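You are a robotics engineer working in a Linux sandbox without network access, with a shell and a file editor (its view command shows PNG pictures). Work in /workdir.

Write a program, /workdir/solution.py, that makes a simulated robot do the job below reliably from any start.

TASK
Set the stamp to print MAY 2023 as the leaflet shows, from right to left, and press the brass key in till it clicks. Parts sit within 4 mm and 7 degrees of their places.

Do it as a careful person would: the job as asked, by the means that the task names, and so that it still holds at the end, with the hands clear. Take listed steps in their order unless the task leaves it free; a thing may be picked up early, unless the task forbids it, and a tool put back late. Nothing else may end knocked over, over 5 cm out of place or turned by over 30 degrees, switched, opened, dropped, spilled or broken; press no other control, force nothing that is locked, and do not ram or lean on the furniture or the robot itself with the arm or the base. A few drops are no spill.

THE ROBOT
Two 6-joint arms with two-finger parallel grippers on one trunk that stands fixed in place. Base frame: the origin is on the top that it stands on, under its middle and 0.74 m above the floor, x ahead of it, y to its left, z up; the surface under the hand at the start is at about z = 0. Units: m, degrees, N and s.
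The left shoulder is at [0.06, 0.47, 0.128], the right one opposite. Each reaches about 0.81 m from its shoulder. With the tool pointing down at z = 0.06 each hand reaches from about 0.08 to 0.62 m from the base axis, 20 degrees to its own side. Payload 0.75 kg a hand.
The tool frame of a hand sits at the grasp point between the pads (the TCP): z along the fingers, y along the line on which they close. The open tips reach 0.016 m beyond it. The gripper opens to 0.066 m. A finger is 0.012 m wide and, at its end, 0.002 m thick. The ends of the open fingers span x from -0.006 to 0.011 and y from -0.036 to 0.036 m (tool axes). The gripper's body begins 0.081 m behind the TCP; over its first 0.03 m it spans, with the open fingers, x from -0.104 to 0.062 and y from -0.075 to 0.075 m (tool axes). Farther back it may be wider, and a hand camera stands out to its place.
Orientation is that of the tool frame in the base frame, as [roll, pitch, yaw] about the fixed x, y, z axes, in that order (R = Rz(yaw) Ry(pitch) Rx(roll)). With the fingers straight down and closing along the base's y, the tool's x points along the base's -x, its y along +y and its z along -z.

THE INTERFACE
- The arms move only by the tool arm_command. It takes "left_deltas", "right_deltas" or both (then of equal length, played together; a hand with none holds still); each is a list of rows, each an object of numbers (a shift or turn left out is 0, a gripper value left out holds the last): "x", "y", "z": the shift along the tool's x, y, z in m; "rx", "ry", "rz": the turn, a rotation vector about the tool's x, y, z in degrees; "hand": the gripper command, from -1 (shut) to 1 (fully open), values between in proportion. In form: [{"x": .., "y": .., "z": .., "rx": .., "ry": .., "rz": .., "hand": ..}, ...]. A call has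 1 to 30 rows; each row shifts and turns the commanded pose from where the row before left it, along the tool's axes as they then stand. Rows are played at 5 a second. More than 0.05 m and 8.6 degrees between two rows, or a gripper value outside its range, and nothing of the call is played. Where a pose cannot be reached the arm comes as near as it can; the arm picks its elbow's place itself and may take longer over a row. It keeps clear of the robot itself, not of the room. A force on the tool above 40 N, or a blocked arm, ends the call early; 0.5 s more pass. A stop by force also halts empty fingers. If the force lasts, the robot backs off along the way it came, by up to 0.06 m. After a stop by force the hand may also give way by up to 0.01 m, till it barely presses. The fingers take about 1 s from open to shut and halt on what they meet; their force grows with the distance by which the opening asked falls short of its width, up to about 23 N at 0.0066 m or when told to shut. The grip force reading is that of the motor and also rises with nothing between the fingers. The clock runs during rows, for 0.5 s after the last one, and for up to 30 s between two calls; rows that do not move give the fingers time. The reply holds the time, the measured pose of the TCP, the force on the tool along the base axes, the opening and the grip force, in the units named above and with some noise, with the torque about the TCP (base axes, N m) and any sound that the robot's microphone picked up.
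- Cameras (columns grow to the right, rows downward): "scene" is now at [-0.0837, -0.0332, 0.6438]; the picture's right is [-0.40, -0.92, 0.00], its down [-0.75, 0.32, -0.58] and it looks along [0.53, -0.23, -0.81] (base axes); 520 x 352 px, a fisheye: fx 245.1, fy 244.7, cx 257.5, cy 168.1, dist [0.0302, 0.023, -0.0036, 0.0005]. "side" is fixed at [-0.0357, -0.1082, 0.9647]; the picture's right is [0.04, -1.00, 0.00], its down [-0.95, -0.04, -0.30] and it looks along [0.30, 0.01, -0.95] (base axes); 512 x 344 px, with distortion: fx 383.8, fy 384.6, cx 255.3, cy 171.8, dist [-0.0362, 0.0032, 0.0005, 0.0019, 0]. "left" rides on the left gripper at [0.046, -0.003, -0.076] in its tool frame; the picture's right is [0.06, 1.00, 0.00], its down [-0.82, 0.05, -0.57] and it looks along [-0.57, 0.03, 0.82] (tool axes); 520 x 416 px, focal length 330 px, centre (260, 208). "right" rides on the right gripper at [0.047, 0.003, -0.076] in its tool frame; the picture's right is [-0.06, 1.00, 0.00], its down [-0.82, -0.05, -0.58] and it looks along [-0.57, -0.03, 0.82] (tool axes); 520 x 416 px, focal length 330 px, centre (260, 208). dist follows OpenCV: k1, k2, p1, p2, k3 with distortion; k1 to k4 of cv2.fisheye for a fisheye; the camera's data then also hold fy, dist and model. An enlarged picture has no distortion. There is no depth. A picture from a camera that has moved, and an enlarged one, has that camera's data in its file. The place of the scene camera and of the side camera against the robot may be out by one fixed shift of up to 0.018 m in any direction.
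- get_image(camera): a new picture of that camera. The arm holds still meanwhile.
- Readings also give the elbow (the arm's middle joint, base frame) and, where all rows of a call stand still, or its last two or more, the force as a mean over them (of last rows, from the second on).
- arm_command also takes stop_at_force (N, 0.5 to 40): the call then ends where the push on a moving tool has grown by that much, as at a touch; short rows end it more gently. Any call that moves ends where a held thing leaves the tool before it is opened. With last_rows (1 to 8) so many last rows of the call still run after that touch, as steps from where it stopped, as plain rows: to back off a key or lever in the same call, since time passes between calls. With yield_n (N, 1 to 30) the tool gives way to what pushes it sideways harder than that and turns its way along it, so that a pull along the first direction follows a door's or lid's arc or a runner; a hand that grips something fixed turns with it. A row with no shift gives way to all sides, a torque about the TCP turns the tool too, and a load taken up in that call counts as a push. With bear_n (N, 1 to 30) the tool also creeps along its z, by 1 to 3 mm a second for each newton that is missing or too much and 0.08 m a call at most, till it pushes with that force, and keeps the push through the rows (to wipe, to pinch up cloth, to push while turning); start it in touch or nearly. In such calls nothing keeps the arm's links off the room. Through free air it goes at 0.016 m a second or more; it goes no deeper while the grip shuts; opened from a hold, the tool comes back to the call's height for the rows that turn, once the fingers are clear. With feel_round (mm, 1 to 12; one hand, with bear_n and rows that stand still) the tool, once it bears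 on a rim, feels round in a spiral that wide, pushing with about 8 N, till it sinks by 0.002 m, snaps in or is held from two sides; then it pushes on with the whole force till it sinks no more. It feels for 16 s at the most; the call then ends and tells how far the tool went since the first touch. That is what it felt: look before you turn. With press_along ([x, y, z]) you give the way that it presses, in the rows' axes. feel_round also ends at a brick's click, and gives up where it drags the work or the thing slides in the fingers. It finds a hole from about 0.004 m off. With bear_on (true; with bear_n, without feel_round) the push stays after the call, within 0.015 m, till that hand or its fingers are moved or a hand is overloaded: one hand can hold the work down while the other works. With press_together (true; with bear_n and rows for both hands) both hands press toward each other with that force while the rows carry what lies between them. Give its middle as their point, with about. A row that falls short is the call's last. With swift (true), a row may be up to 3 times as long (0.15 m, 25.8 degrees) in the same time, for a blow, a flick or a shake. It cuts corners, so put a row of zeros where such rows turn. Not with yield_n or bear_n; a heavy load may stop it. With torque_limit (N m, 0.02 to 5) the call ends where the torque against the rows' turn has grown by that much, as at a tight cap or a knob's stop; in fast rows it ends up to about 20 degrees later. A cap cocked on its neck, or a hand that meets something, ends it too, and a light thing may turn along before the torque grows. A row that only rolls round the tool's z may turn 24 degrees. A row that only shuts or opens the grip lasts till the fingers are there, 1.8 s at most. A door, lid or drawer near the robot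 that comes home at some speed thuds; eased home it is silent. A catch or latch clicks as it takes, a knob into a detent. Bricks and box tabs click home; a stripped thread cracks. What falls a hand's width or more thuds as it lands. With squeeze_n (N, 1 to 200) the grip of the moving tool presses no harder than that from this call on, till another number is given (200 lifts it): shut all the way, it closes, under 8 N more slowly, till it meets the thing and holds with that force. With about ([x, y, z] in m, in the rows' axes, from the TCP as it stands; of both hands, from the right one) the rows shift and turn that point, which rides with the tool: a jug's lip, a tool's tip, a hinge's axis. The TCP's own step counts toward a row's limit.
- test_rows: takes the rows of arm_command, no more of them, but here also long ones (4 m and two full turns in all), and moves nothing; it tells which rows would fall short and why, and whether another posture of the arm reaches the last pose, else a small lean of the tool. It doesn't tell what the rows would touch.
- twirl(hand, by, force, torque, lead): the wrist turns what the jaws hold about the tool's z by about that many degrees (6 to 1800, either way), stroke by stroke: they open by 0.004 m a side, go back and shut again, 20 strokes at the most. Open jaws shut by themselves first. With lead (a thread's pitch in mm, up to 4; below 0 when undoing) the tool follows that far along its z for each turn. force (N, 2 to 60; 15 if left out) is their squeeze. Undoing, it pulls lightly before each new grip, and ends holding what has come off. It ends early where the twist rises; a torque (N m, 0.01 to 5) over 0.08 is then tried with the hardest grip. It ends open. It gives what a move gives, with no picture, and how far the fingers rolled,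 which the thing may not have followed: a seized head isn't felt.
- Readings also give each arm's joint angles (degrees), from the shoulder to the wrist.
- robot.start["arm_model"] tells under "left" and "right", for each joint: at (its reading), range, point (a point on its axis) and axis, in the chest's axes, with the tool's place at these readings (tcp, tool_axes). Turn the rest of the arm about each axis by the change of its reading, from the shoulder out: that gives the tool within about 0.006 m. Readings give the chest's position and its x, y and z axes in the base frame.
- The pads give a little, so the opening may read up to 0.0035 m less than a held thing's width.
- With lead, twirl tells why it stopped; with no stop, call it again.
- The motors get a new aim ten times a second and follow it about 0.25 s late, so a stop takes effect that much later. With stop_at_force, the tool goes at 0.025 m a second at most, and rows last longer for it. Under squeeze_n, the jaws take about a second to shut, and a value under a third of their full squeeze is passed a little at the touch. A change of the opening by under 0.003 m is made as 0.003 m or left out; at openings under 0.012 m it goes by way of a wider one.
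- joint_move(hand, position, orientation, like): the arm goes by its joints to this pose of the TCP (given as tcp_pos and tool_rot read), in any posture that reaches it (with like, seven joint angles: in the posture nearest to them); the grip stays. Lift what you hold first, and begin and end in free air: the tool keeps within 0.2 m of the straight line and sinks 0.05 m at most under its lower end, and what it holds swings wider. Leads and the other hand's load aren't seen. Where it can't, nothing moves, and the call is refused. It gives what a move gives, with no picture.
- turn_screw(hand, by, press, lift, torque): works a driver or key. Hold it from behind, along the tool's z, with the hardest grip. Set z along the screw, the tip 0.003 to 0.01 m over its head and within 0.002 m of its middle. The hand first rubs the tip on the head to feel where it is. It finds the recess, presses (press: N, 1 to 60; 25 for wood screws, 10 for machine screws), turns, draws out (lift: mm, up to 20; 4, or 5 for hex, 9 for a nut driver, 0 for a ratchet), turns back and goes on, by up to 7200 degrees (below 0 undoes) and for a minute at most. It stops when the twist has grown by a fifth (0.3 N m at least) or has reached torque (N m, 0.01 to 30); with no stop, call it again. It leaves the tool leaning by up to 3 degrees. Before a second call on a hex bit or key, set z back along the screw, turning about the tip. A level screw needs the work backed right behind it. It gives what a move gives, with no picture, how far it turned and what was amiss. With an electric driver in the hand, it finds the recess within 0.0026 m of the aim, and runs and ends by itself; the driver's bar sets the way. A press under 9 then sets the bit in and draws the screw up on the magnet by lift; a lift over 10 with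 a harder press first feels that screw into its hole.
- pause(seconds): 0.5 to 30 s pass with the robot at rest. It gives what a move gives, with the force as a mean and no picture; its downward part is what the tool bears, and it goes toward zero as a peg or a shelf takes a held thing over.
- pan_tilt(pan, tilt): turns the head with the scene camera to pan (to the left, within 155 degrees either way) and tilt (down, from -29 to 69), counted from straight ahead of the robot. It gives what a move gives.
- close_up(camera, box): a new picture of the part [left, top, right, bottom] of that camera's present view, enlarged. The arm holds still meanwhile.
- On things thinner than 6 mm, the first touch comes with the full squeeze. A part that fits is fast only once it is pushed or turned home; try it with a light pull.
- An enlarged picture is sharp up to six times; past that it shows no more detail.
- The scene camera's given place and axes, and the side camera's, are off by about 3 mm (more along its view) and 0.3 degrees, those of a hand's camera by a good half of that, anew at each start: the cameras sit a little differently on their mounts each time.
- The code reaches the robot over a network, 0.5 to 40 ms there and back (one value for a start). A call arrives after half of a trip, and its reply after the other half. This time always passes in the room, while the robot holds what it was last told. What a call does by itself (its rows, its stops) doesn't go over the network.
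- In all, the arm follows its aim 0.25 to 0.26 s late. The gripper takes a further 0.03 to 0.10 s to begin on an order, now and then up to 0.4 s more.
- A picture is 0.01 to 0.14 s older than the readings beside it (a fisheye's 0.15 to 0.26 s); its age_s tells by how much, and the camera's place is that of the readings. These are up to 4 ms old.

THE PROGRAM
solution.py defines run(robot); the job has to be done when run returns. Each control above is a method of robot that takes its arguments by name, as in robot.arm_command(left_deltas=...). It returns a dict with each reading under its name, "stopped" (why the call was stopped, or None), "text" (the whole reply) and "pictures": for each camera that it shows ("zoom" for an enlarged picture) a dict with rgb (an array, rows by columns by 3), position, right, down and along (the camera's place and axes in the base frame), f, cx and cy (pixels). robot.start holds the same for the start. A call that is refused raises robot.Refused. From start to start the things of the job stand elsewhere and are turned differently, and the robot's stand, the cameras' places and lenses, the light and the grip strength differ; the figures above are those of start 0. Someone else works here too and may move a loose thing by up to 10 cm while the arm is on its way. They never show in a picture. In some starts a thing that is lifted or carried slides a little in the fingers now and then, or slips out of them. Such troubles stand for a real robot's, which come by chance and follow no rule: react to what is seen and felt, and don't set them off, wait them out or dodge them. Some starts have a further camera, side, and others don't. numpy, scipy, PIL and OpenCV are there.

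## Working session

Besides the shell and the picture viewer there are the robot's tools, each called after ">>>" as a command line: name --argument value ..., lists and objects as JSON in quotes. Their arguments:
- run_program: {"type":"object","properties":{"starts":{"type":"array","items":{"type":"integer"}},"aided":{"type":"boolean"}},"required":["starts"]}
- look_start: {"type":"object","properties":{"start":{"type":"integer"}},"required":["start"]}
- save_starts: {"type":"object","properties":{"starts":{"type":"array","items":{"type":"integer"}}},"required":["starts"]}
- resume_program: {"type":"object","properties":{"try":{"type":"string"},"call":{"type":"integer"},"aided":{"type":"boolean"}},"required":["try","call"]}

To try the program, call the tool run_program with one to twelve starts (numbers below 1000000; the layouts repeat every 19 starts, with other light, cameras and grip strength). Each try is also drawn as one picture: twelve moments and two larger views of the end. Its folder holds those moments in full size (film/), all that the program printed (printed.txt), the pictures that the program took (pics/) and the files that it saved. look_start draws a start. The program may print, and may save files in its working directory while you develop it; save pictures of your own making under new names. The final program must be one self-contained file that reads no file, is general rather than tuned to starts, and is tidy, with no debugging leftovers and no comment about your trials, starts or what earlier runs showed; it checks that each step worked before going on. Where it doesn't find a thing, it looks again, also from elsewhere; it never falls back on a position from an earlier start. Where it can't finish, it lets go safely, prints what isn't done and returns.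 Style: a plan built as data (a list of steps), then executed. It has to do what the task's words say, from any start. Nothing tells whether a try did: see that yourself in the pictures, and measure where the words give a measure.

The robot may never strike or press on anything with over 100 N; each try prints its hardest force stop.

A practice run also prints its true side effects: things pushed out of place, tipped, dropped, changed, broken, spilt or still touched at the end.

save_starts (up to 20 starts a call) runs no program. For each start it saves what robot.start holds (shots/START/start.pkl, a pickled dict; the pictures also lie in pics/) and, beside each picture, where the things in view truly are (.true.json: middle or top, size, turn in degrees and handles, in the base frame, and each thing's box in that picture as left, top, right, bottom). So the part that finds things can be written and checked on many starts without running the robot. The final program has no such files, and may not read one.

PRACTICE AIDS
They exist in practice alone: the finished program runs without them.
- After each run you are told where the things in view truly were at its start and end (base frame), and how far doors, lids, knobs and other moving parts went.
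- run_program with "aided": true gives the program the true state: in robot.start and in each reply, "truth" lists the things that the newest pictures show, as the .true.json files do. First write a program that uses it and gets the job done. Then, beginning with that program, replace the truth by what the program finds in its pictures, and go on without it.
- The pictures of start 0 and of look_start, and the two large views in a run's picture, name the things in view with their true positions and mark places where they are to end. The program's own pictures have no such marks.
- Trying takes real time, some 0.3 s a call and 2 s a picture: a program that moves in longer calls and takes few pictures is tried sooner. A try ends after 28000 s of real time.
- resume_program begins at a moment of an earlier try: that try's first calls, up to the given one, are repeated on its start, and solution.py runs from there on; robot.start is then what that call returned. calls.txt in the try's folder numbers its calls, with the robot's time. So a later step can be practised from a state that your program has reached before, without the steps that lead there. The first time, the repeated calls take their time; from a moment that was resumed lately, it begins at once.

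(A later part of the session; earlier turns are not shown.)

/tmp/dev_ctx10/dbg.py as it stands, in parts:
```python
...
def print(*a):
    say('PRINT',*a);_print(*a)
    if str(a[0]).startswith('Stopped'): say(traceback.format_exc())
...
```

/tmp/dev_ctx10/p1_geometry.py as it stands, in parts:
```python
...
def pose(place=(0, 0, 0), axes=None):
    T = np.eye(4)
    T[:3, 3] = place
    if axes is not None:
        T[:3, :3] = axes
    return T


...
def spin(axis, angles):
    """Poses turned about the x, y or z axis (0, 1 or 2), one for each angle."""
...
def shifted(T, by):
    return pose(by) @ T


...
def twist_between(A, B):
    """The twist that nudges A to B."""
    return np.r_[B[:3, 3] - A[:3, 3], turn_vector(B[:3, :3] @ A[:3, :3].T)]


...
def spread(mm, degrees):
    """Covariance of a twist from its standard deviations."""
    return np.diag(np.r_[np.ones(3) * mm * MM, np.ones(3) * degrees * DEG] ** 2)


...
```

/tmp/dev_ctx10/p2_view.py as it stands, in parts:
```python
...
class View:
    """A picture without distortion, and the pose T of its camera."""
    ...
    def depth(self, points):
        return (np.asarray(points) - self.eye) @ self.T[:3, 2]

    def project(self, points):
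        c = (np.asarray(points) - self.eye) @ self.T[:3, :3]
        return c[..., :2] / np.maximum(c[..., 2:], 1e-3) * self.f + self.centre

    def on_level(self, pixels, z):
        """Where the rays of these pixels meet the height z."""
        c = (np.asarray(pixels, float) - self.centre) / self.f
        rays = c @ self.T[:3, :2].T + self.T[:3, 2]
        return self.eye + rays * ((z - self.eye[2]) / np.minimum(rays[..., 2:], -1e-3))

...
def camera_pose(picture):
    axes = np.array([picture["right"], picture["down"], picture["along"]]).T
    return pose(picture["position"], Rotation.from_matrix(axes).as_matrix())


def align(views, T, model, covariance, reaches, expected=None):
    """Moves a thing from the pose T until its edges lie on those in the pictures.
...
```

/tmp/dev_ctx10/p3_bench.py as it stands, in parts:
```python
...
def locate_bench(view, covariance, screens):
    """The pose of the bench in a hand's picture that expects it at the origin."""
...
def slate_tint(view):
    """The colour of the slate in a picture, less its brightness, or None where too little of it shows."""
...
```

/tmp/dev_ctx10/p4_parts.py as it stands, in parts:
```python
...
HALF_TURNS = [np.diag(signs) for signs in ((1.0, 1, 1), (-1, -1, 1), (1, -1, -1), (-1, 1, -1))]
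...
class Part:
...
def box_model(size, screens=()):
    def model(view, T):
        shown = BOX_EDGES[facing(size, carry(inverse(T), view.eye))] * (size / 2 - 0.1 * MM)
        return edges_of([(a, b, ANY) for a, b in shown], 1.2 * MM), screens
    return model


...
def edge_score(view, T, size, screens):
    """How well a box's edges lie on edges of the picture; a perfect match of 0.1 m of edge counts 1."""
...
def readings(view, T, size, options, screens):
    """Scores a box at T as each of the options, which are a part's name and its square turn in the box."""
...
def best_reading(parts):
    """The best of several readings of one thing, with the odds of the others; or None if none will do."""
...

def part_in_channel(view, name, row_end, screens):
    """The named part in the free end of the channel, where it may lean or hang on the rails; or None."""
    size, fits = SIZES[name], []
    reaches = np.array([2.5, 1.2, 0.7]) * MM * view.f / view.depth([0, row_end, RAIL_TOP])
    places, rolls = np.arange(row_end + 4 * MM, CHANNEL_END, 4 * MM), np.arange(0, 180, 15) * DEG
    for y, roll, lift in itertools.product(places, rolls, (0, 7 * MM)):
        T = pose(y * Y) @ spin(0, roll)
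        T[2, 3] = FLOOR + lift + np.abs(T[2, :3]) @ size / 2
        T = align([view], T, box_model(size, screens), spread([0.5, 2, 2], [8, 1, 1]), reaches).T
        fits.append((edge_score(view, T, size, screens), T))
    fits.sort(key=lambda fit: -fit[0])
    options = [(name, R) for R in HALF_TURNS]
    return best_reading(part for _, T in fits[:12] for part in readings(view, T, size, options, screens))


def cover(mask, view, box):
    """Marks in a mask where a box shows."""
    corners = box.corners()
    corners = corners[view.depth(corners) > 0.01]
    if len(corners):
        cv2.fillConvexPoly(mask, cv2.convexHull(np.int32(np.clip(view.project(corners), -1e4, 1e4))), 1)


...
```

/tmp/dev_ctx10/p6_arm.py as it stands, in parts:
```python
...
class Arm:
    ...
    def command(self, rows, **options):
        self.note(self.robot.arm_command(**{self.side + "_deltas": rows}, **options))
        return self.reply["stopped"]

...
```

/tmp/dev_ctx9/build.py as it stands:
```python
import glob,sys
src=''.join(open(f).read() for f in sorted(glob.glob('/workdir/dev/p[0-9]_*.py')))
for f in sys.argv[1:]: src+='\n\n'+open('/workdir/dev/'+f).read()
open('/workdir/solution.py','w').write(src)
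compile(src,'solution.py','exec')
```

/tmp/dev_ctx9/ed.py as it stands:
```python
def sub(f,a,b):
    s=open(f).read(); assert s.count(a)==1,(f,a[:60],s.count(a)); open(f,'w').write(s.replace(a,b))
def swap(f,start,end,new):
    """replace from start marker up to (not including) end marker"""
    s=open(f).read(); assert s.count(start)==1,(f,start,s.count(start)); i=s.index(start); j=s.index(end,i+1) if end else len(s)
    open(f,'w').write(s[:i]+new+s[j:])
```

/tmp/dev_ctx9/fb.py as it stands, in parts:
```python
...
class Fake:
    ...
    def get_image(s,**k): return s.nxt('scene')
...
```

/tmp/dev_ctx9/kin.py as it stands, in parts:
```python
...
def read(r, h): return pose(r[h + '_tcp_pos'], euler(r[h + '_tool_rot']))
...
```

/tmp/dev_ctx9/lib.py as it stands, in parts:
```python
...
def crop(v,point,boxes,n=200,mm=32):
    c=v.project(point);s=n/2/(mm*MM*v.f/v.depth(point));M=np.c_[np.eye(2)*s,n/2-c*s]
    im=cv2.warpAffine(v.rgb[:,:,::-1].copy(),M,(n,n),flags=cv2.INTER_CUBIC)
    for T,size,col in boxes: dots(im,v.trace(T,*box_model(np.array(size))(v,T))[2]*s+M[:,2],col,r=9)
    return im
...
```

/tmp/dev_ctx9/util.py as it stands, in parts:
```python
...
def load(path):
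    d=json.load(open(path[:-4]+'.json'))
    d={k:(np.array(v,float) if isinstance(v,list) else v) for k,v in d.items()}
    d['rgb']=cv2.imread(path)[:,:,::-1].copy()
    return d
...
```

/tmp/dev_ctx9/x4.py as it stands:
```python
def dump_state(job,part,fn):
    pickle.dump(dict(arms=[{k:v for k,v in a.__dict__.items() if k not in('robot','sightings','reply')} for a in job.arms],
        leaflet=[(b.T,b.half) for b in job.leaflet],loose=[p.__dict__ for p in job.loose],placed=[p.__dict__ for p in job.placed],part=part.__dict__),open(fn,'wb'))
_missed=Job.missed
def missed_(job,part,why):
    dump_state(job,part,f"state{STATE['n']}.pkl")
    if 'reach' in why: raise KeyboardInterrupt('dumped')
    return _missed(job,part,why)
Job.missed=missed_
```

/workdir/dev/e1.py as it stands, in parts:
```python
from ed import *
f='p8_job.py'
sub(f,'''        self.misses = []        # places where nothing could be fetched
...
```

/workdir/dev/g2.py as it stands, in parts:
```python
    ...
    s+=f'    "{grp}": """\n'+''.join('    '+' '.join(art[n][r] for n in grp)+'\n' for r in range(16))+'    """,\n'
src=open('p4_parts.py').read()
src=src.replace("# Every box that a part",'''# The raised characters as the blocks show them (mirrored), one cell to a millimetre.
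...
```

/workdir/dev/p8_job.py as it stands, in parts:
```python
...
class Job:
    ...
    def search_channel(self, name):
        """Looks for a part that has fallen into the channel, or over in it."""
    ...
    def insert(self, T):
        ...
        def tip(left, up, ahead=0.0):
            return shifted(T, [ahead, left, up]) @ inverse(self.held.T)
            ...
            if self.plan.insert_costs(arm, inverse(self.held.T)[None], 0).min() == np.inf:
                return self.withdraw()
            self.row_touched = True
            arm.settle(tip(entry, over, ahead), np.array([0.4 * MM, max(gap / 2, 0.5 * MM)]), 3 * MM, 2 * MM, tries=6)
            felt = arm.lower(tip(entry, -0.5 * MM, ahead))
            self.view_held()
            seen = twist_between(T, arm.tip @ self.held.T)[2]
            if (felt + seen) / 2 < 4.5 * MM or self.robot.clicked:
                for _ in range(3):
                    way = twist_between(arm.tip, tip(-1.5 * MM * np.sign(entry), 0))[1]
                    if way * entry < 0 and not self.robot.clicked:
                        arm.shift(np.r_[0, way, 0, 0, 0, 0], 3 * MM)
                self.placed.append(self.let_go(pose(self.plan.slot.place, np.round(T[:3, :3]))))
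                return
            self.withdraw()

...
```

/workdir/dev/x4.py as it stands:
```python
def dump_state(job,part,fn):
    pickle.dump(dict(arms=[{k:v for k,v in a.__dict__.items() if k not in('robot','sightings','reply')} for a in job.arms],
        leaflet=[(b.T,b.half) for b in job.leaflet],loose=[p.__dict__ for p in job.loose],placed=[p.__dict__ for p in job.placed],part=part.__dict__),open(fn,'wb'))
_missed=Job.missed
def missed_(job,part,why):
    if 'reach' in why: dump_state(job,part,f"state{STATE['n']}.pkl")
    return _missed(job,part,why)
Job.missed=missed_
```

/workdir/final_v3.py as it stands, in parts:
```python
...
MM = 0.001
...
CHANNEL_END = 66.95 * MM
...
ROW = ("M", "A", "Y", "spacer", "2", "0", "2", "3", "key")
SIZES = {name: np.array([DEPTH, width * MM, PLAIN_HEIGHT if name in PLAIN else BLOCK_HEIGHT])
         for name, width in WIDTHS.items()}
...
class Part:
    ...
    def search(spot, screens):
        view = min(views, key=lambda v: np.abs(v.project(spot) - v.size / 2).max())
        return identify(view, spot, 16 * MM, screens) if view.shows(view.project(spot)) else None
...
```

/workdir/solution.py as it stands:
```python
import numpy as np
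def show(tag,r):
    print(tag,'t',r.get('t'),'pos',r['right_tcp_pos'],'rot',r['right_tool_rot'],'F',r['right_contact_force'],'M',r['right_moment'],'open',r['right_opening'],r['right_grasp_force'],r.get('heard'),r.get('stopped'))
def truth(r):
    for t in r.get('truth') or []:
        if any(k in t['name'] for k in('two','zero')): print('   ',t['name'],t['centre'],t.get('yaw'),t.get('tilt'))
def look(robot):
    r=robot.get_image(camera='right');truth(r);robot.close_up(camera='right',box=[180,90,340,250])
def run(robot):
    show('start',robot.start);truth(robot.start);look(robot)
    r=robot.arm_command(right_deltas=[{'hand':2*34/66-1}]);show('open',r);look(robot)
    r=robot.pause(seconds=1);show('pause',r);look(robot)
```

```bash
cd /workdir; cp final_v3.py solution.py; cd dev; cat > d4.py <<'E'
from lib import *
import re,glob
rows=[]
NOM={};e=-CHANNEL_END
for d in sorted(glob.glob('/workdir/runs/03[8-9]_*')+glob.glob('/workdir/runs/04*')):
    if not os.path.exists(d+'/log.pkl'): continue
    L=pickle.load(open(d+'/log.pkl','rb'));M=pickle.load(open(d+'/moves.pkl','rb'));txt=open(d+'/dbg.txt').read().split('\n')
    byn={e['n']:e for e in L};mv={m['n']:m for m in M}
    for i,l in enumerate(txt):
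        m=re.search(r'#(\d+)\] CHECK (\w+) \S+ \[(.*?)\] ERR \[(.*?)\]',l)
        if not m or m[2]=='key': continue
        h=[x for x in txt[max(0,i-3):i] if ' held ' in x]
        if not h or not any('lower' in x for x in txt[i-4:i]) or 'CHECK' in txt[i-1]: continue
        k=re.search(r'#(\d+)\].*held (\w+).*at \[(.*?)\] lean (\S+) ERR \[(.*?)\]',h[-1])
        if not k or k[2]!=m[2]: continue
        n=int(k[1]);e=byn[n];y0=float(k[3].split()[1]);err=float(k[5].split()[1])
        seq=[];j=n+1
        while j in mv: seq.append(mv[j]);j+=1
        prev=[x for x in M if x['n']<n][-1]
        ys=[(s['tip']@e['fit'])[1,3]/MM for s in seq];cm=[(s['cmd']@e['fit'])[1,3]/MM for s in [prev]+seq];F=[s['force'][1] for s in [prev]+seq]
        final=float(m[3].split()[1])-float(m[4].split()[1])
        idx={'M':0,'A':1,'Y':2,'spacer':3,'0':5,'3':7}.get(m[2],4 if y0<20 else 6)
        nom=(-CHANNEL_END+sum(SIZES[r][1]+0.1*MM for r in ROW[:idx])+SIZES[m[2]][1]/2)/MM
        rows.append(dict(run=os.path.basename(d),n=n,name=m[2],side=e['side'],y0=y0-nom,err=err,ys=np.array(ys)-nom,cm=np.array(cm)-nom,F=np.array(F),final=final-nom,seen=float(m[3].split()[1])-nom))
pickle.dump(rows,open('/tmp/slides.pkl','wb'))
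print(len(rows))
P=[1,10,25,50,75,90,99]
for side in('left','right'):
    R=[r for r in rows if r['side']==side and len(r['ys'])]
    print(side,len(R),'shifts',np.bincount([len(r['ys']) for r in R]))
    for t,f in(('err',lambda r:r['err']),('est end',lambda r:r['ys'][-1]),('true end',lambda r:r['ys'][-1]-r['err']),('lag end',lambda r:r['cm'][-1]-r['ys'][-1]),('F end',lambda r:r['F'][-1]),('dF',lambda r:r['F'][-1]-r['F'][0]),('final',lambda r:r['final']),('seen',lambda r:r['seen'])):
        print('  ',t,np.percentile([f(r) for r in R],P))
for r in sorted(rows,key=lambda r:-r['F'][-1])[:6]+rows[::25]: print(r['side'][0],r['name'],'err',r['err'],'y',round(r['y0'],1),r['ys'].round(1),'cmd',r['cm'].round(1),'F',r['F'],'final',round(r['final'],1))
E
python3 d4.py
```

```text
266
left 95 shifts [ 0  0  3 92]
   err [-0.71 -0.3   0.05  0.5   0.75  1.1   1.51]
   est end [-1.8  -1.48 -1.28 -1.09 -0.84 -0.45  0.07]
   true end [-2.62 -2.21 -1.91 -1.53 -1.12 -0.65  0.43]
   lag end [-5.55 -4.74 -4.07 -3.29 -2.29 -1.49 -0.1 ]
   F end [10.1  13.82 15.25 17.3  19.9  22.76 28.01]
   dF [ 8.27 13.3  16.2  18.8  23.5  25.96 30.46]
   final [-0.51 -0.1   0.05  0.2   0.25  1.1   1.53]
   seen [-0.4   0.22  0.6   0.95  1.45  1.88  2.63]
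right 171 shifts [  0   0   3 168]
   err [-1.06 -0.5  -0.3   0.    0.4   0.6   1.48]
   est end [-1.68 -1.52 -1.31 -1.08 -0.7  -0.39 -0.06]
   true end [-2.57 -1.86 -1.56 -1.03 -0.61 -0.24  0.47]
   lag end [-6.7  -4.85 -3.72 -2.71 -1.62 -0.6   0.9 ]
   F end [11.21 12.8  13.7  14.8  16.25 18.   19.79]
   dF [ 7.73  9.9  11.15 13.1  15.45 17.3  27.73]
   final [-0.75 -0.1   0.05  0.1   0.23  0.5   1.68]
   seen [-0.65 -0.25  0.    0.25  0.5   0.9   1.89]
l M err 0.3 y 3.8 [ 0.6  0.3 -1. ] cmd [ 2.1 -3.2 -5.4 -7.2] F [ 4.6 23.6 27.8 28.1] final 0.5
l M err -0.2 y 2.3 [0.5 0.3 0.2] cmd [ 2.6 -1.1 -3.  -4.8] F [-6.6 19.8 19.  28. ] final -0.5
l M err -0.2 y 2.3 [ 0.5  0.4 -0.1] cmd [ 2.1 -1.7 -3.7 -5.6] F [ 2.  18.2 21.5 27.9] final 0.5
l M err -0.3 y 2.2 [ 0.1 -0.  -0.3] cmd [ 1.8 -1.7 -3.3 -4.7] F [-4.7 19.2 21.1 25.5] final 1.5
l A err -0.7 y 2.5 [0.7 0.3 0.1] cmd [ 3.9  0.3 -1.9 -3.7] F [-1.  16.3 20.9 24.4] final 0.2
l M err 0.4 y 2.9 [ 0.3  0.  -0.3] cmd [ 2.8 -1.8 -3.6 -5.1] F [-3.  18.5 22.4 24.1] final 0.5
r M err -1.0 y 3.5 [ 0.3 -0.5 -0.6] cmd [ 4.1 -1.  -2.8 -3.7] F [ 5.8 10.  14.8 15.9] final -0.5
r A err -0.9 y 4.3 [ 0.6 -0.7 -0.8] cmd [ 5.5 -0.7 -2.8 -3.5] F [ 1.7 11.9 13.4 14.2] final 0.2
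r A err -0.6 y 2.6 [ 0.6 -0.3 -0.5] cmd [ 4.  -0.1 -2.1 -3.3] F [ 0.  11.  12.5 15.3] final 0.2
r Y err 0.1 y 3.2 [-0.2 -0.7 -0.8] cmd [ 5.3  0.7 -0.6 -1.3] F [-0.5 11.  12.4 12.8] final 0.1
r spacer err 0.4 y 2.7 [ 0.4 -0.4 -0.8] cmd [ 3.7 -0.5 -2.4 -3.5] F [ 0.9 11.2 13.2 15.2] final 0.3
r 2 err 0.1 y 3.0 [-0.1 -0.9 -1.2] cmd [ 2.9 -1.5 -2.9 -3.5] F [ 4.5 12.8 15.3 16.2] final -0.1
l 2 err 1.1 y 2.0 [ 0.2 -0.5 -1.1] cmd [ 3.1 -0.4 -2.1 -3.2] F [-2.8 12.7 18.3 22.5] final -0.1
l 0 err 1.6 y 3.7 [ 1.1 -0.5 -0.7] cmd [ 2.4 -2.7 -5.3 -6.2] F [ 0.5 13.5 20.9 21.1] final 0.1
l 2 err 0.0 y 1.2 [ 0.3 -0.4 -1.1] cmd [ 2.1 -0.7 -2.5 -3.6] F [-7.1 11.9 13.2 15.1] final 0.2
r 3 err 0.5 y 2.6 [ 0.3 -0.7 -1.2] cmd [ 5.7  2.2  0.4 -0.4] F [-7.4 18.9 19.1 19.3] final 0.1
r M err 0.3 y 3.8 [-0.3 -0.3 -0.5] cmd [ 3.4 -2.3 -3.4 -4.6] F [ 2.  11.5 12.7 17.2] final 0.5
```

```bash
cd /workdir/dev; cat > e2.py <<'E'
from ed import *
sub('p8_job.py','''                for _ in range(3):
                    way = twist_between(arm.tip, tip(-1.5 * MM * np.sign(entry), 0))[1]
                    if way * entry < 0 and not self.robot.clicked:
''','''                for _ in range(3):      # barely past its place: a row that is pressed together springs back
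                    way = twist_between(arm.tip, tip(-0.7 * MM * np.sign(entry), 0))[1]
                    if way * np.sign(entry) < -0.5 * MM and not self.robot.clicked:
''')
swap('p4_parts.py','def part_in_channel(','def cover(','''def part_in_channel(view, name, row_end, screens):
    """The named part in the free end of the channel, where it may lean, hang on the rails or be cocked; or None."""
    size, fits = SIZES[name], []
    reaches = np.array([2.5, 1.2, 0.7]) * MM * view.f / view.depth([0, row_end, RAIL_TOP])
    ways = [(spin(0, roll * DEG), lift, spread([0.5, 2, 2], [8, 1, 1])) for roll in range(0, 180, 15) for lift in (0, 7 * MM)]
    ways += [(spin(1, cock * DEG) @ spin(0, roll * DEG), 2 * MM, spread(2, [4, 8, 2]))
             for roll in (0, 90) for cock in (-55, -40, -25, 25, 40, 55)]
    for y, (R, lift, doubt) in itertools.product(np.arange(row_end + 4 * MM, CHANNEL_END, 4 * MM), ways):
        T = shifted(R, [0, y, FLOOR + lift + np.abs(R[2, :3]) @ size / 2])
        T = align([view], T, box_model(size, screens), doubt, reaches).T
        fits.append((edge_score(view, T, size, screens), T))
    fits.sort(key=lambda fit: -fit[0])
    options = [(name, R) for R in HALF_TURNS]
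    return best_reading(part for _, T in fits[:12] for part in readings(view, T, size, options, screens))


''')
E
python3 e2.py; cat > d5.py <<'E'
from lib import *
R='/workdir/runs/046_start1040/pics/'
H=pose([0.200,-0.075,0]);ims=[]
placed=[];e=-CHANNEL_END
for n in ROW[:6]:
    placed.append(Part(n,pose([0,e+SIZES[n][1]/2,FLOOR+SIZES[n][2]/2])));e+=SIZES[n][1]+.1*MM
for a,b in(('694_right','695_zoom'),('716_right','717_zoom'),('766_left','767_zoom'),('734_left','735_zoom')):
    v=View(load(R+a+'.png'));v.T=inverse(H)@v.T
    m=v.rgb.mean(-1)<60;v.blind=cv2.dilate(cv2.morphologyEx(m.astype(np.uint8),cv2.MORPH_OPEN,np.ones((15,15))),np.ones((9,9)))
    for cov in(spread(15,3),spread(2,.5)):
        f=locate_bench(v,cov,[p.box for p in placed]);v.T=inverse(f.T)@v.T
    z=View(load(R+b+'.png'));z.T=v.T@inverse(camera_pose(load(R+a+'.png')))@z.T
    t=slate_tint(v)
    if t is not None: z.log-=t
    t0=time.time();p=part_in_channel(z,'2',e,[CRADLE,*HOLDER,*[q.box for q in placed]])
    print(a,round(f.support,2),round(time.time()-t0,1),p and (round(p.score,2),p.place/MM,p.T[:3,:3].T))
    ims.append(crop(z,np.array([0,.045,.046]),[(p.T,p.size,(0,255,0))] if p else [],380,32))
cv2.imwrite('/tmp/m.png',np.hstack(ims))
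E
python3 d5.py
```

```text
694_right 0.94 3.6 (np.float64(0.76), array([ 0.  , 45.23, 42.41]), array([[ 1.  , -0.  ,  0.  ],
       [ 0.  , -0.03, -1.  ],
       [ 0.  ,  1.  , -0.03]]))
716_right 0.93 4.7 (np.float64(0.37), array([ 1.46, 48.8 , 47.72]), array([[-0.71, -0.03, -0.71],
       [ 0.71, -0.03, -0.71],
       [-0.  , -1.  ,  0.05]]))
766_left 0.92 5.3 (np.float64(0.39), array([ 1.01, 49.89, 49.73]), array([[-0.79, -0.05, -0.61],
       [ 0.62, -0.06, -0.79],
       [ 0.  , -1.  ,  0.08]]))
734_left 0.93 5.3 (np.float64(0.62), array([ 0.99, 49.89, 51.76]), array([[-0.78, -0.  , -0.63],
       [ 0.63, -0.01, -0.78],
       [-0.  , -1.  ,  0.01]]))
```

View /tmp/m.png

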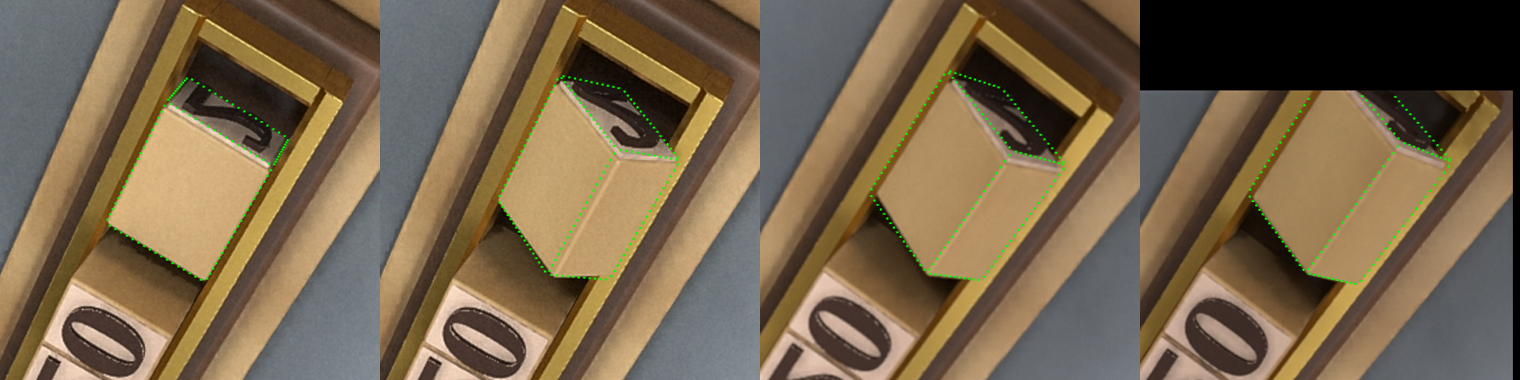

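```bash
cd /workdir/dev; python3 - <<'E'
from ed import *
sub('p4_parts.py',"2 * MM, spread(2, [4, 8, 2]))","0, spread([2, 2, 0.3], [4, 8, 2]))")
E
python3 d5.py; ls x*.py; grep -l "placed" x*.py | head; cat x1.py 2>/dev/null | head -30
```

```text
694_right 0.94 2.8 (np.float64(0.76), array([ 0.  , 45.23, 42.41]), array([[ 1.  , -0.  ,  0.  ],
       [ 0.  , -0.03, -1.  ],
       [ 0.  ,  1.  , -0.03]]))
716_right 0.93 2.6 (np.float64(0.67), array([ 1.45, 47.72, 45.59]), array([[ 0.76,  0.03,  0.66],
       [ 0.66, -0.04, -0.75],
       [ 0.  ,  1.  , -0.05]]))
766_left 0.92 2.6 (np.float64(0.57), array([ 1.56, 47.75, 45.66]), array([[-0.76, -0.03, -0.65],
       [ 0.65, -0.04, -0.76],
       [-0.  , -1.  ,  0.05]]))
734_left 0.93 2.5 (np.float64(0.64), array([ 1.47, 47.45, 45.65]), array([[-0.76, -0.03, -0.65],
       [ 0.66, -0.04, -0.75],
       [-0.  , -1.  ,  0.05]]))
x1.py
x2.py
x3.py
x4.py
x5.py
x6.py
x7.py
x1.py
x4.py
def _planner(self,part):
    slot=Part(part.name,pose([0,58.05*MM,FLOOR+10.5*MM]));slot.reversible=part.reversible
    return Planner(self.arms, slot, self.terrain(part), self.obstacles(part),self.taken)
_planner.__name__='planner';Job.planner=_planner
def _key(self):
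    self.placed.append(Part('3',pose([0,45.05*MM,FLOOR+12.4*MM])));self.set_part('key')
_key.__name__='key_only';Job.key_only=_key
PLAN=PLAN[:4]+[("key",Job.key_only),("press",Job.lock),("away",Job.finish)]
```

View /tmp/m.png

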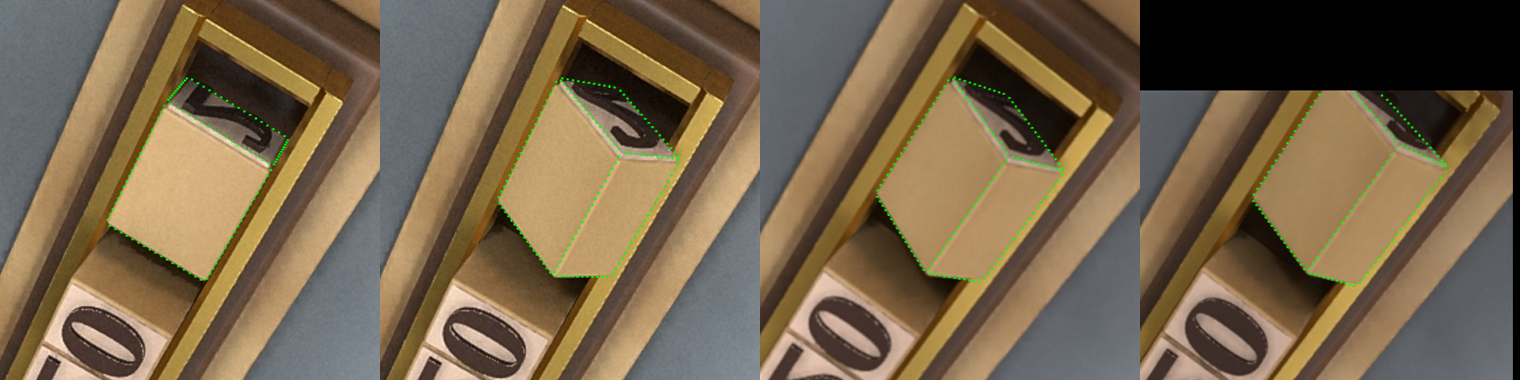

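```bash
cd /workdir/dev; python3 - <<'E'
from ed import *
swap('p4_parts.py','def part_in_channel(','def cover(','''def part_in_channel(view, name, row_end, screens):
    """The named part in the free end of the channel, where it may lean, hang on the rails or be cocked; or None."""
    size, model, fits = SIZES[name], box_model(SIZES[name], screens), []
    reaches = np.array([2.5, 1.2, 0.7]) * MM * view.f / view.depth([0, row_end, RAIL_TOP])

    def resting_height(T):
        return FLOOR + np.abs(T[2, :3]) @ size / 2
    ways = [(spin(0, roll * DEG), lift * MM, spread([0.5, 2, 2], [8, 1, 1]))
            for roll in range(0, 180, 15) for lift in (0, 7)]
    ways += [(spin(1, cock * DEG) @ spin(0, roll * DEG), 0, spread([2, 2, 0.3], [4, 8, 2]))
             for roll in (0, 90) for cock in (-55, -40, -25, 25, 40, 55)]
    for y, (T, lift, doubt) in itertools.product(np.arange(row_end + 4 * MM, CHANNEL_END, 4 * MM), ways):
        T = align([view], shifted(T, [0, y, resting_height(T) + lift]), model, doubt, reaches).T
        if T[2, 3] < resting_height(T) + 3 * MM:      # one picture tells little of its distance: it is on the floor
            T[:3, 3] = view.on_level(view.project(T[:3, 3]), resting_height(T))
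            T = align([view], T, model, spread([1, 1, 0.1], 0.5), reaches[2:]).T
        fits.append((edge_score(view, T, size, screens), T))
    fits.sort(key=lambda fit: -fit[0])
    options = [(name, R) for R in HALF_TURNS]
    return best_reading(part for _, T in fits[:12] for part in readings(view, T, size, options, screens))


''')
E
python3 d5.py
cat > x8.py <<'E'
# rehearsal: the row already holds its first six parts and the seventh is somewhere in the channel
def _given(self):
    for n in ROW[:6]: self.placed.append(Part(n,pose([0,self.row_end+SIZES[n][1]/2,FLOOR+SIZES[n][2]/2])))
def _lift(self):
    a=self.arms[0];a.command([{'hand':1}]);a.command([{'z':-0.025}]*4)
def _chan(self): self.search_channel('2')
PLAN=[("lift",_lift),PLAN[0],("given",_given)]+PLAN[1:4]+[("chan",_chan),("2",Job.fill_row,7),PLAN[-1]]
E
python3 build.py dbg.py x4.py x8.py
```

```text
694_right 0.94 6.5 (np.float64(0.73), array([ 0.04, 44.56, 41.17]), array([[ 1.  , -0.01,  0.  ],
       [ 0.  , -0.04, -1.  ],
       [ 0.01,  1.  , -0.04]]))
716_right 0.93 6.4 (np.float64(0.64), array([ 1.48, 48.04, 46.2 ]), array([[ 0.75,  0.03,  0.66],
       [ 0.66, -0.04, -0.75],
       [ 0.  ,  1.  , -0.04]]))
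766_left 0.92 6.3 (np.float64(0.59), array([ 1.58, 48.04, 46.25]), array([[-0.76, -0.03, -0.65],
       [ 0.65, -0.04, -0.75],
       [-0.  , -1.  ,  0.05]]))
734_left 0.93 6.2 (np.float64(0.64), array([ 1.48, 47.59, 46.23]), array([[-0.75, -0.03, -0.66],
       [ 0.66, -0.04, -0.75],
       [-0.  , -1.  ,  0.05]]))
```

>>> resume_program --try "046_start1040" --call 671 --aided true

```text
start 1040: the program crashed; ended at 857 s after 0 calls; force stops 0; side effects: none; picture: runs/048_start1040/film.png
truly, at the start (base frame, m): letter m block middle [0.301, -0.086, 0.027], turned 62.0 degrees; letter a block middle [0.375, -0.2, 0.01], turned 113.0 degrees; letter y block middle [0.088, -0.039, 0.008], turned 119.0 degrees; blank spacer middle [0.272, 0.027, 0.025], turned 97.0 degrees; figure two block middle [0.278, -0.362, 0.007], turned 110.0 degrees; figure zero block middle [0.361, -0.153, 0.007], turned 146.0 degrees; figure two block middle [0.104, 0.107, 0.007], turned -84.0 degrees; figure three block middle [0.378, 0.082, 0.01], turned 96.0 degrees; locking key middle [0.193, -0.387, 0.007], turned -17.0 degrees; cloth middle [0.336, 0.675, 0.019], its own corners [[0.415, 0.665, 0.001], [0.371, 0.584, 0.003], [0.228, 0.609, 0.022], [0.36, 0.732, 0.003]], 23% lying open; ink pad block middle [0.16, 0.672, 0.013], turned -90.0 degrees; letter j block middle [0.29, -0.255, 0.027], turned -89.0 degrees; letter n block middle [0.23, -0.255, 0.027], turned -91.0 degrees; figure four block middle [0.23, 0.16, 0.027], turned -92.0 degrees; red ink pad lid middle [0.075, 0.597, 0.008], turned -73.0 degrees; letter u block middle [0.17, 0.16, 0.027], turned -87.0 degrees
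truly, at the end (base frame, m): letter m block middle [0.2, -0.132, 0.047], turned -90.0 degrees; letter a block middle [0.2, -0.112, 0.047], turned -90.0 degrees; letter y block middle [0.2, -0.095, 0.047], turned -90.0 degrees; blank spacer middle [0.2, -0.082, 0.045], turned -90.0 degrees; figure two block middle [0.2, -0.071, 0.047], turned -90.0 degrees; figure zero block middle [0.2, -0.057, 0.047], turned 90.0 degrees; figure two block middle [0.202, -0.027, 0.046], turned 180.0 degrees; figure three block middle [0.378, 0.082, 0.01], turned 96.0 degrees; locking key middle [0.193, -0.387, 0.007], turned -17.0 degrees; type holder middle [0.2, -0.075, 0.03], turned -90.0 degrees; typesetting slate middle [0.23, -0.075, 0.011], turned -90.0 degrees; figure four block middle [0.23, 0.16, 0.027], turned -92.0 degrees; letter u block middle [0.17, 0.16, 0.027], turned -87.0 degrees; letter n block middle [0.23, -0.255, 0.027], turned -91.0 degrees; letter j block middle [0.29, -0.255, 0.027], turned -89.0 degrees; stamp leaflet middle [0.498, -0.089, 0.133], turned -87.0 degrees
sim 0 calls 0 real 0 cpu 1 MB 83
Traceback (most recent call last):
  File "solution.py", line 2027, in run
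    try: _run(Spy(robot))
         ~~~~^^^^^^^^^^^^
  File "solution.py", line 1938, in run
    job = Job(robot)
  File "solution.py", line 1468, in __init__
    self.arms = [Arm(self.robot, "right"), Arm(self.robot, "left")]
                 ~~~^^^^^^^^^^^^^^^^^^^^^
  File "solution.py", line 984, in __init__
    self.mounts = [inverse(self.shoulder @ self.chain(self.joints)) @ camera_pose(robot.start["pictures"][side])]
                                                                                  ~~~~~~~~~~~~~~~~~~~~~~~^^^^^^
KeyError: 'right'
```

```bash
cd /workdir/dev; python3 - <<'E'
s=open('x8.py').read().replace('("lift",_lift),','')
s+='''_run2=run
def run(robot):
    for c in('left','right'): robot.start['pictures'][c]=robot.get_image(camera=c)['pictures'][c]
    _run2(robot)
'''
open('x8.py','w').write(s)
E
python3 build.py dbg.py x4.py x8.py
```

```text
(no output)
```

>>> resume_program --try "046_start1040" --call 671 --aided true

```text
start 1040: the program ran to its end; ended at 1156 s after 214 calls; force stops 0; side effects: none; picture: runs/049_start1040/film.png
truly, at the start (base frame, m): letter m block middle [0.301, -0.086, 0.027], turned 62.0 degrees; letter a block middle [0.375, -0.2, 0.01], turned 113.0 degrees; letter y block middle [0.088, -0.039, 0.008], turned 119.0 degrees; blank spacer middle [0.272, 0.027, 0.025], turned 97.0 degrees; figure two block middle [0.278, -0.362, 0.007], turned 110.0 degrees; figure zero block middle [0.361, -0.153, 0.007], turned 146.0 degrees; figure two block middle [0.104, 0.107, 0.007], turned -84.0 degrees; figure three block middle [0.378, 0.082, 0.01], turned 96.0 degrees; locking key middle [0.193, -0.387, 0.007], turned -17.0 degrees; cloth middle [0.336, 0.675, 0.019],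 its own corners [[0.415, 0.665, 0.001], [0.371, 0.584, 0.003], [0.228, 0.609, 0.022], [0.36, 0.732, 0.003]], 23% lying open; ink pad block middle [0.16, 0.672, 0.013], turned -90.0 degrees; letter j block middle [0.29, -0.255, 0.027], turned -89.0 degrees; letter n block middle [0.23, -0.255, 0.027], turned -91.0 degrees; figure four block middle [0.23, 0.16, 0.027], turned -92.0 degrees; red ink pad lid middle [0.075, 0.597, 0.008], turned -73.0 degrees; letter u block middle [0.17, 0.16, 0.027], turned -87.0 degrees
truly, at the end (base frame, m): letter m block middle [0.2, -0.132, 0.047], turned -90.0 degrees; letter a block middle [0.2, -0.112, 0.047], turned -90.0 degrees; letter y block middle [0.2, -0.095, 0.047], turned -90.0 degrees; blank spacer middle [0.2, -0.083, 0.045], turned -90.0 degrees; figure two block middle [0.2, -0.071, 0.047], turned -90.0 degrees; figure zero block middle [0.2, -0.057, 0.047], turned 90.0 degrees; figure two block middle [0.201, -0.043, 0.047], turned -90.0 degrees; figure three block middle [0.378, 0.082, 0.01], turned 96.0 degrees; locking key middle [0.193, -0.387, 0.007], turned -17.0 degrees; letter j block middle [0.29, -0.255, 0.027], turned -89.0 degrees; letter n block middle [0.23, -0.255, 0.027], turned -91.0 degrees; cloth middle [0.336, 0.675, 0.019], its own corners [[0.415, 0.665, 0.001], [0.371, 0.584, 0.003], [0.228, 0.609, 0.022], [0.36, 0.732, 0.003]], 23% lying open; red ink pad lid middle [0.075, 0.597, 0.008], turned -73.0 degrees; ink pad block middle [0.16, 0.672, 0.013], turned -90.0 degrees; figure four block middle [0.23, 0.16, 0.027], turned -92.0 degrees; letter u block middle [0.17, 0.16, 0.027], turned -87.0 degrees
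The stamp is set to MAY 2023 and locked.
sim 1156 calls 212 real 392 cpu 51 MB 369
```

```bash
cd /workdir/runs; cut -c1-220 049*/dbg.txt | tail -40
```

```text
[869s #17]   locate 0.94 [ 13.1 -16.    4.5  -0.2   3.8   1.5]
[897s #34] calibrated left [ 0.6  0.4  0.1 -2.9  1.6 -1.2] [ 11.9 -15.6  -0.2  -0.2  -0.3   0. ] [-1.8  1.   0.1  0.   0.  -0. ]
[904s #38]   locate 0.86 [  6.8 -21.2   3.9   1.8   1.6  -0.9]
[911s #44]   locate 0.92 [-2.4 -0.8 -1.7 -0.2 -0.1 -0.1]
[928s #54] calibrated right [-1.1  0.2 -0.   2.1  1.5 -0.5] [  4.4 -19.6  -1.1   0.3  -0.2  -0. ] [-0.4  1.4  4.5  0.  -0.  -0.1]
[932s #63] survey N(30,-180|1.26) 4(29,236|0.95) U(-31,235|1.24) J(90,-180|0.89) 3~(178,157|0.64) key~(-7,-312|0.79)
[956s #67] channel 2 (np.float64(0.56), array([ 1.5, 48. , 46.3]), array([-0.7, -0.8,  0.1]), 'ERR [-0.5 -0.   0.3] tilt 90 yaw 180.0')
[982s #79]   shut right 0.0248 33.3
[988s #85]   withdraw 5
[990s #87]   held 2 0.19>0.50 slid [-0.1 -0.4 -0.4  6.1] at [  1.2  51.8 103.6] lean 4 ERR [-0.8 -0.2 -0.4] tilt 91 yaw 176.0
[998s #92]   held 2 0.50>0.70 slid [ 0.1 -0.2  0.1 -1.7] at [ 50.3 139.8  50.3] lean -51 ERR [-0.7 -0.2  0.3] tilt 89 yaw -58.0
[1005s #98]   lower 6 [-0.3  0.1  1.1  0.4  0.  -0.2] F [-0.5 -0.8  3.8]
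[1016s #105] CHECK 0 1.11 [-0.1 18.2 46.4] ERR [-0.1  0.2  0. ] tilt 0 yaw 89.0
[1024s #110] inspect left 2 -> 2 0.78 up [-1. -0.  0.] [ 50.5 142.6  24. ] moved [0.5 2.6 0. ] {'3': -0.37, '0': -0.18} ERR [0.5 2.6 0. ] tilt 90 yaw -58.0
[1036s #119]   shut left 0.0248 33.0
[1038s #122]   held 2 0.29>0.32 slid [-0.   0.5 -0.4  0.4] at [ 51.1 141.6 113. ] lean 1 ERR [ 0.1  0.6 -0. ] tilt 90 yaw -59.0
[1044s #127]   held 2 0.32>0.42 slid [ 0.   0.1  2.2 -1.4] at [ 90.4 100.5  48.9] lean 0 ERR [-0.6  0.5 -0.1] tilt 90 yaw 15.0
[1049s #133]   held 2 0.42>0.43 slid [ 0.   0.   0.  -0.3] at [89.5 99.9 51. ] lean 1 ERR [-0.5  0.9  0. ] tilt 90 yaw 15.0
[1056s #139]   lower 6 [-0.2 -0.2  0.6 -0.2 -0.  -0.2] F [ 1.4 -1.6  6. ]
[1069s #146] inspect right 2 -> 2 0.94 up [1. 0. 0.] [90.  99.1 24. ] moved [-0.  -0.9 -0. ] {} ERR [-0.   1.1 -0. ] tilt 90 yaw 15.0
[1081s #156]   shut right 0.0123 33.0
[1083s #159]   held 2 0.48>0.59 slid [-0.3 -0.  -0.3  0.1] at [ 88.7  98.1 113.6] lean -50 ERR [-0.3 -0.9  0.6] tilt 90 yaw 15.0
[1092s #164]   held 2 0.59>0.53 slid [-0.3  0.1  0.3  0.5] at [120.9 -50.8  50.4] lean 40 ERR [-0.1 -0.8  0. ] tilt 0 yaw -150.0
[1099s #170]   lower 6 [-0.2 -0.1  0.3  0.  -0.1  0.1] F [ 0.9 -0.1  6.2]
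[1114s #178] inspect right 2 -> 2 1.04 up [-0. -0.  1.] [120.8 -50.   26.4] moved [ 0.8 -0.   0. ] {} ERR [ 0.8 -0.   0. ] tilt 0 yaw -150.0
[1124s #187]   shut right 0.0189 33.5
[1126s #190]   held 2 0.55>0.69 slid [ 0.  -0.   0.3  0.2] at [120.4 -51.3 105.8] lean -5 ERR [ 0.4 -0.3 -0.6] tilt 1 yaw -151.0
[1136s #195]   held 2 0.69>0.68 slid [ 0.  -0.  -0.   0.1] at [ 0.3 38.1 84.2] lean -5 ERR [-0.7  0.1 -0.2] tilt 0 yaw -89.0
[1139s #198]   held 2 0.68>0.70 slid [-0.  -0.1 -0.1  0.2] at [-0.  36.1 62.2] lean -5 ERR [-0.   0.1 -0.2] tilt 1 yaw -89.0
[1145s #203]   lower 5 [-0.1 -0.5  0.1 -0.1 -0.1 -0.1] F [-1.  -0.6  8.2]
[1145s #204]   held 2 0.70>0.54 slid [ 0.   0.1 -0.  -0. ] at [ 0.5 34.5 45.8] lean -6 ERR [-0.5  0.5 -0.6] tilt 1 yaw -89.0
[1151s #210] CHECK 2 1.08 [ 0.4 32.4 46.4] ERR [-0.6  0.4  0. ] tilt 0 yaw -90.0
[1156s #212] PRINT The stamp is set to MAY 2023 and locked.
[1156s #212] PRINT sim 1156 calls 212 real 392 cpu 51 MB 369
```

>>> resume_program --try "046_start1040" --call 645 --aided true

```text
start 1040: the program ran to its end; ended at 3005 s after 1126 calls; force stops 0; side effects: none; picture: runs/050_start1040/film.png
truly, at the start (base frame, m): letter m block middle [0.301, -0.086, 0.027], turned 62.0 degrees; letter a block middle [0.375, -0.2, 0.01], turned 113.0 degrees; letter y block middle [0.088, -0.039, 0.008], turned 119.0 degrees; blank spacer middle [0.272, 0.027, 0.025], turned 97.0 degrees; figure two block middle [0.278, -0.362, 0.007], turned 110.0 degrees; figure zero block middle [0.361, -0.153, 0.007], turned 146.0 degrees; figure two block middle [0.104, 0.107, 0.007], turned -84.0 degrees; figure three block middle [0.378, 0.082, 0.01], turned 96.0 degrees; locking key middle [0.193, -0.387, 0.007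], turned -17.0 degrees; cloth middle [0.336, 0.675, 0.019], its own corners [[0.415, 0.665, 0.001], [0.371, 0.584, 0.003], [0.228, 0.609, 0.022], [0.36, 0.732, 0.003]], 23% lying open; ink pad block middle [0.16, 0.672, 0.013], turned -90.0 degrees; letter j block middle [0.29, -0.255, 0.027], turned -89.0 degrees; letter n block middle [0.23, -0.255, 0.027], turned -91.0 degrees; figure four block middle [0.23, 0.16, 0.027], turned -92.0 degrees; red ink pad lid middle [0.075, 0.597, 0.008], turned -73.0 degrees; letter u block middle [0.17, 0.16, 0.027], turned -87.0 degrees
truly, at the end (base frame, m): letter m block middle [0.2, -0.132, 0.047], turned -90.0 degrees; letter a block middle [0.2, -0.112, 0.047], turned -90.0 degrees; letter y block middle [0.2, -0.095, 0.047], turned -90.0 degrees; blank spacer middle [0.2, -0.082, 0.045], turned -90.0 degrees; figure two block middle [0.2, -0.071, 0.047], turned -90.0 degrees; figure zero block middle [0.2, -0.057, 0.047], turned 90.0 degrees; figure two block middle [0.2, -0.031, 0.041], turned -92.0 degrees; figure three block middle [0.378, 0.082, 0.01], turned 96.0 degrees; locking key middle [0.193, -0.387, 0.007], turned -17.0 degrees; letter j block middle [0.29, -0.255, 0.027], turned -89.0 degrees; letter n block middle [0.23, -0.255, 0.027], turned -91.0 degrees; cloth middle [0.336, 0.675, 0.019], its own corners [[0.415, 0.665, 0.001], [0.371, 0.584, 0.003], [0.228, 0.609, 0.022], [0.36, 0.732, 0.003]], 23% lying open; red ink pad lid middle [0.075, 0.597, 0.008], turned -73.0 degrees; figure four block middle [0.23, 0.16, 0.027], turned -92.0 degrees; ink pad block middle [0.16, 0.672, 0.013], turned -90.0 degrees; letter u block middle [0.17, 0.16, 0.027], turned -87.0 degrees
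the fingers did not shut on the 2; looking again
the fingers did not shut on the 2; looking again
the fingers did not shut on the 2; looking again
the fingers did not shut on the 2; looking again
the fingers did not shut on the 2; looking again
the fingers did not shut on the 2; looking again
the fingers did not shut on the 2; looking again
the fingers did not shut on the 2; looking again
the fingers did not shut on the 2; looking again
the fingers did not shut on the 2; looking again
the fingers did not shut on the 2; looking again
the fingers did not shut on the 2; looking again
the fingers did not shut on the 2; looking again
the fingers did not shut on the 2; looking again
the fingers did not shut on the 2; looking again
the fingers did not shut on the 2; looking again
the fingers did not shut on the 2; looking again
the fingers did not shut on the 2; looking again
the fingers did not shut on the 2; looking again
the fingers did not shut on the 2; looking again
the right arm was stopped: stopped in row 4 (right hand): the held thing left the tool; the commanded pose is now the measured one; looking again
the 2 is out of reach; looking again
the 2 is out of reach; looking again
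Stopped: the 2 could not be set. Not done: 2, take the hands away.
sim 2981 calls 1124 real 4708 cpu 2419 MB 386
```

```bash
cd /workdir/runs; cut -c1-220 050*/dbg.txt | tail -40 | grep -v locate | head -24
```

```text
[2595s #920] survey 4(29,236|0.94) N(30,-180|1.25) U(-31,235|1.22) J(90,-180|0.85) 3~(178,157|0.62) key~(-7,-312|0.75)
[2595s #937] survey N(30,-180|1.25) 4(29,236|0.95) U(-31,235|1.20) J(90,-180|0.89) 3~(178,157|0.62) key~(-7,-312|0.74) spacer~(374,-730|0.18) spacer~(352,-695|0.17) spacer~(342,-760|0.20)
[2663s #941] channel 2 (np.float64(0.67), array([ 0.5, 44.6, 46.7]), array([ 0. , -0.8,  0.6]), 'ERR [-0.5  0.6  5.7] tilt 90 yaw -89.0')
[2684s #950]   shut right 0.0 25.7
[2686s #951] PRINT the fingers did not shut on the 2; looking again
[2691s #961] survey N(30,-180|1.29) 4(29,236|0.93) U(-31,235|1.20) J(90,-180|0.91) 3~(178,157|0.63) key~(-7,-312|0.78)
[2691s #969] survey N(30,-180|1.26) 4(29,236|0.96) U(-31,235|1.22) J(90,-180|0.88) 3~(178,157|0.62) key~(-7,-312|0.77)
[2691s #986] survey N(30,-180|1.25) 4(29,236|0.96) U(-31,235|1.21) J(90,-181|0.87) key~(-7,-312|0.77) 3~(178,157|0.63) spacer(353,-742|0.16) spacer(385,-721|0.17) spacer(369,-759|0.16)
[2752s #990] channel 2 (np.float64(0.69), array([ 0.4, 45.1, 44.2]), array([ 0. , -1. ,  0.3]), 'ERR [-0.6  1.1  3.2] tilt 90 yaw -89.0')
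[2771s #999]   shut right 0.0 25.5
[2772s #1000] PRINT the fingers did not shut on the 2; looking again
[2777s #1010] survey 4(29,236|0.94) N(30,-180|1.26) U(-31,235|1.23) J(90,-181|0.89) 3~(178,157|0.60) key~(-7,-312|0.78)
[2777s #1018] survey N(30,-180|1.26) 4(29,236|0.92) U(-31,235|1.21) J(90,-180|0.86) 3~(178,157|0.61) key~(-7,-312|0.76)
[2777s #1035] survey N(30,-180|1.27) 4(29,236|0.95) U(-31,235|1.21) J(90,-180|0.91) key~(-7,-312|0.79) 3~(178,157|0.62) spacer~(348,-691|0.18) spacer(387,-721|0.21)
[2839s #1039] channel 2 (np.float64(0.67), array([ 0.3, 45.3, 44.3]), array([ 0. , -1. ,  0.3]), 'ERR [-0.7  1.3  3.3] tilt 90 yaw -89.0')
[2861s #1048]   shut right 0.0 25.6
[2862s #1049] PRINT the fingers did not shut on the 2; looking again
[2867s #1059] survey N(30,-180|1.30) 4(29,236|0.94) U(-31,235|1.21) J(90,-181|0.87) 3~(178,157|0.61) key~(-7,-312|0.79)
[2867s #1067] survey N(30,-180|1.25) 4(29,236|0.94) U(-31,235|1.21) J(90,-180|0.90) 3~(178,157|0.62) key~(-7,-312|0.76)
[2867s #1084] survey N(30,-180|1.26) 4(29,236|0.96) U(-31,235|1.22) J(90,-180|0.88) key~(-7,-312|0.79) 3~(178,157|0.62) spacer(349,-737|0.16) spacer(389,-723|0.25) spacer~(350,-692|0.15)
[2932s #1088] channel 2 (np.float64(0.65), array([ 0.3, 47.3, 45. ]), array([-0., -1., -0.]), 'ERR [-0.7  3.3  4. ] tilt 90 yaw -89.0')
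[2959s #1097]   shut right 0.0189 33.0
[2961s #1099] STOPPED stopped in row 4 (right hand): the held thing left the tool; the commanded pose is now the measured one
[2963s #1101] RESYNC
```

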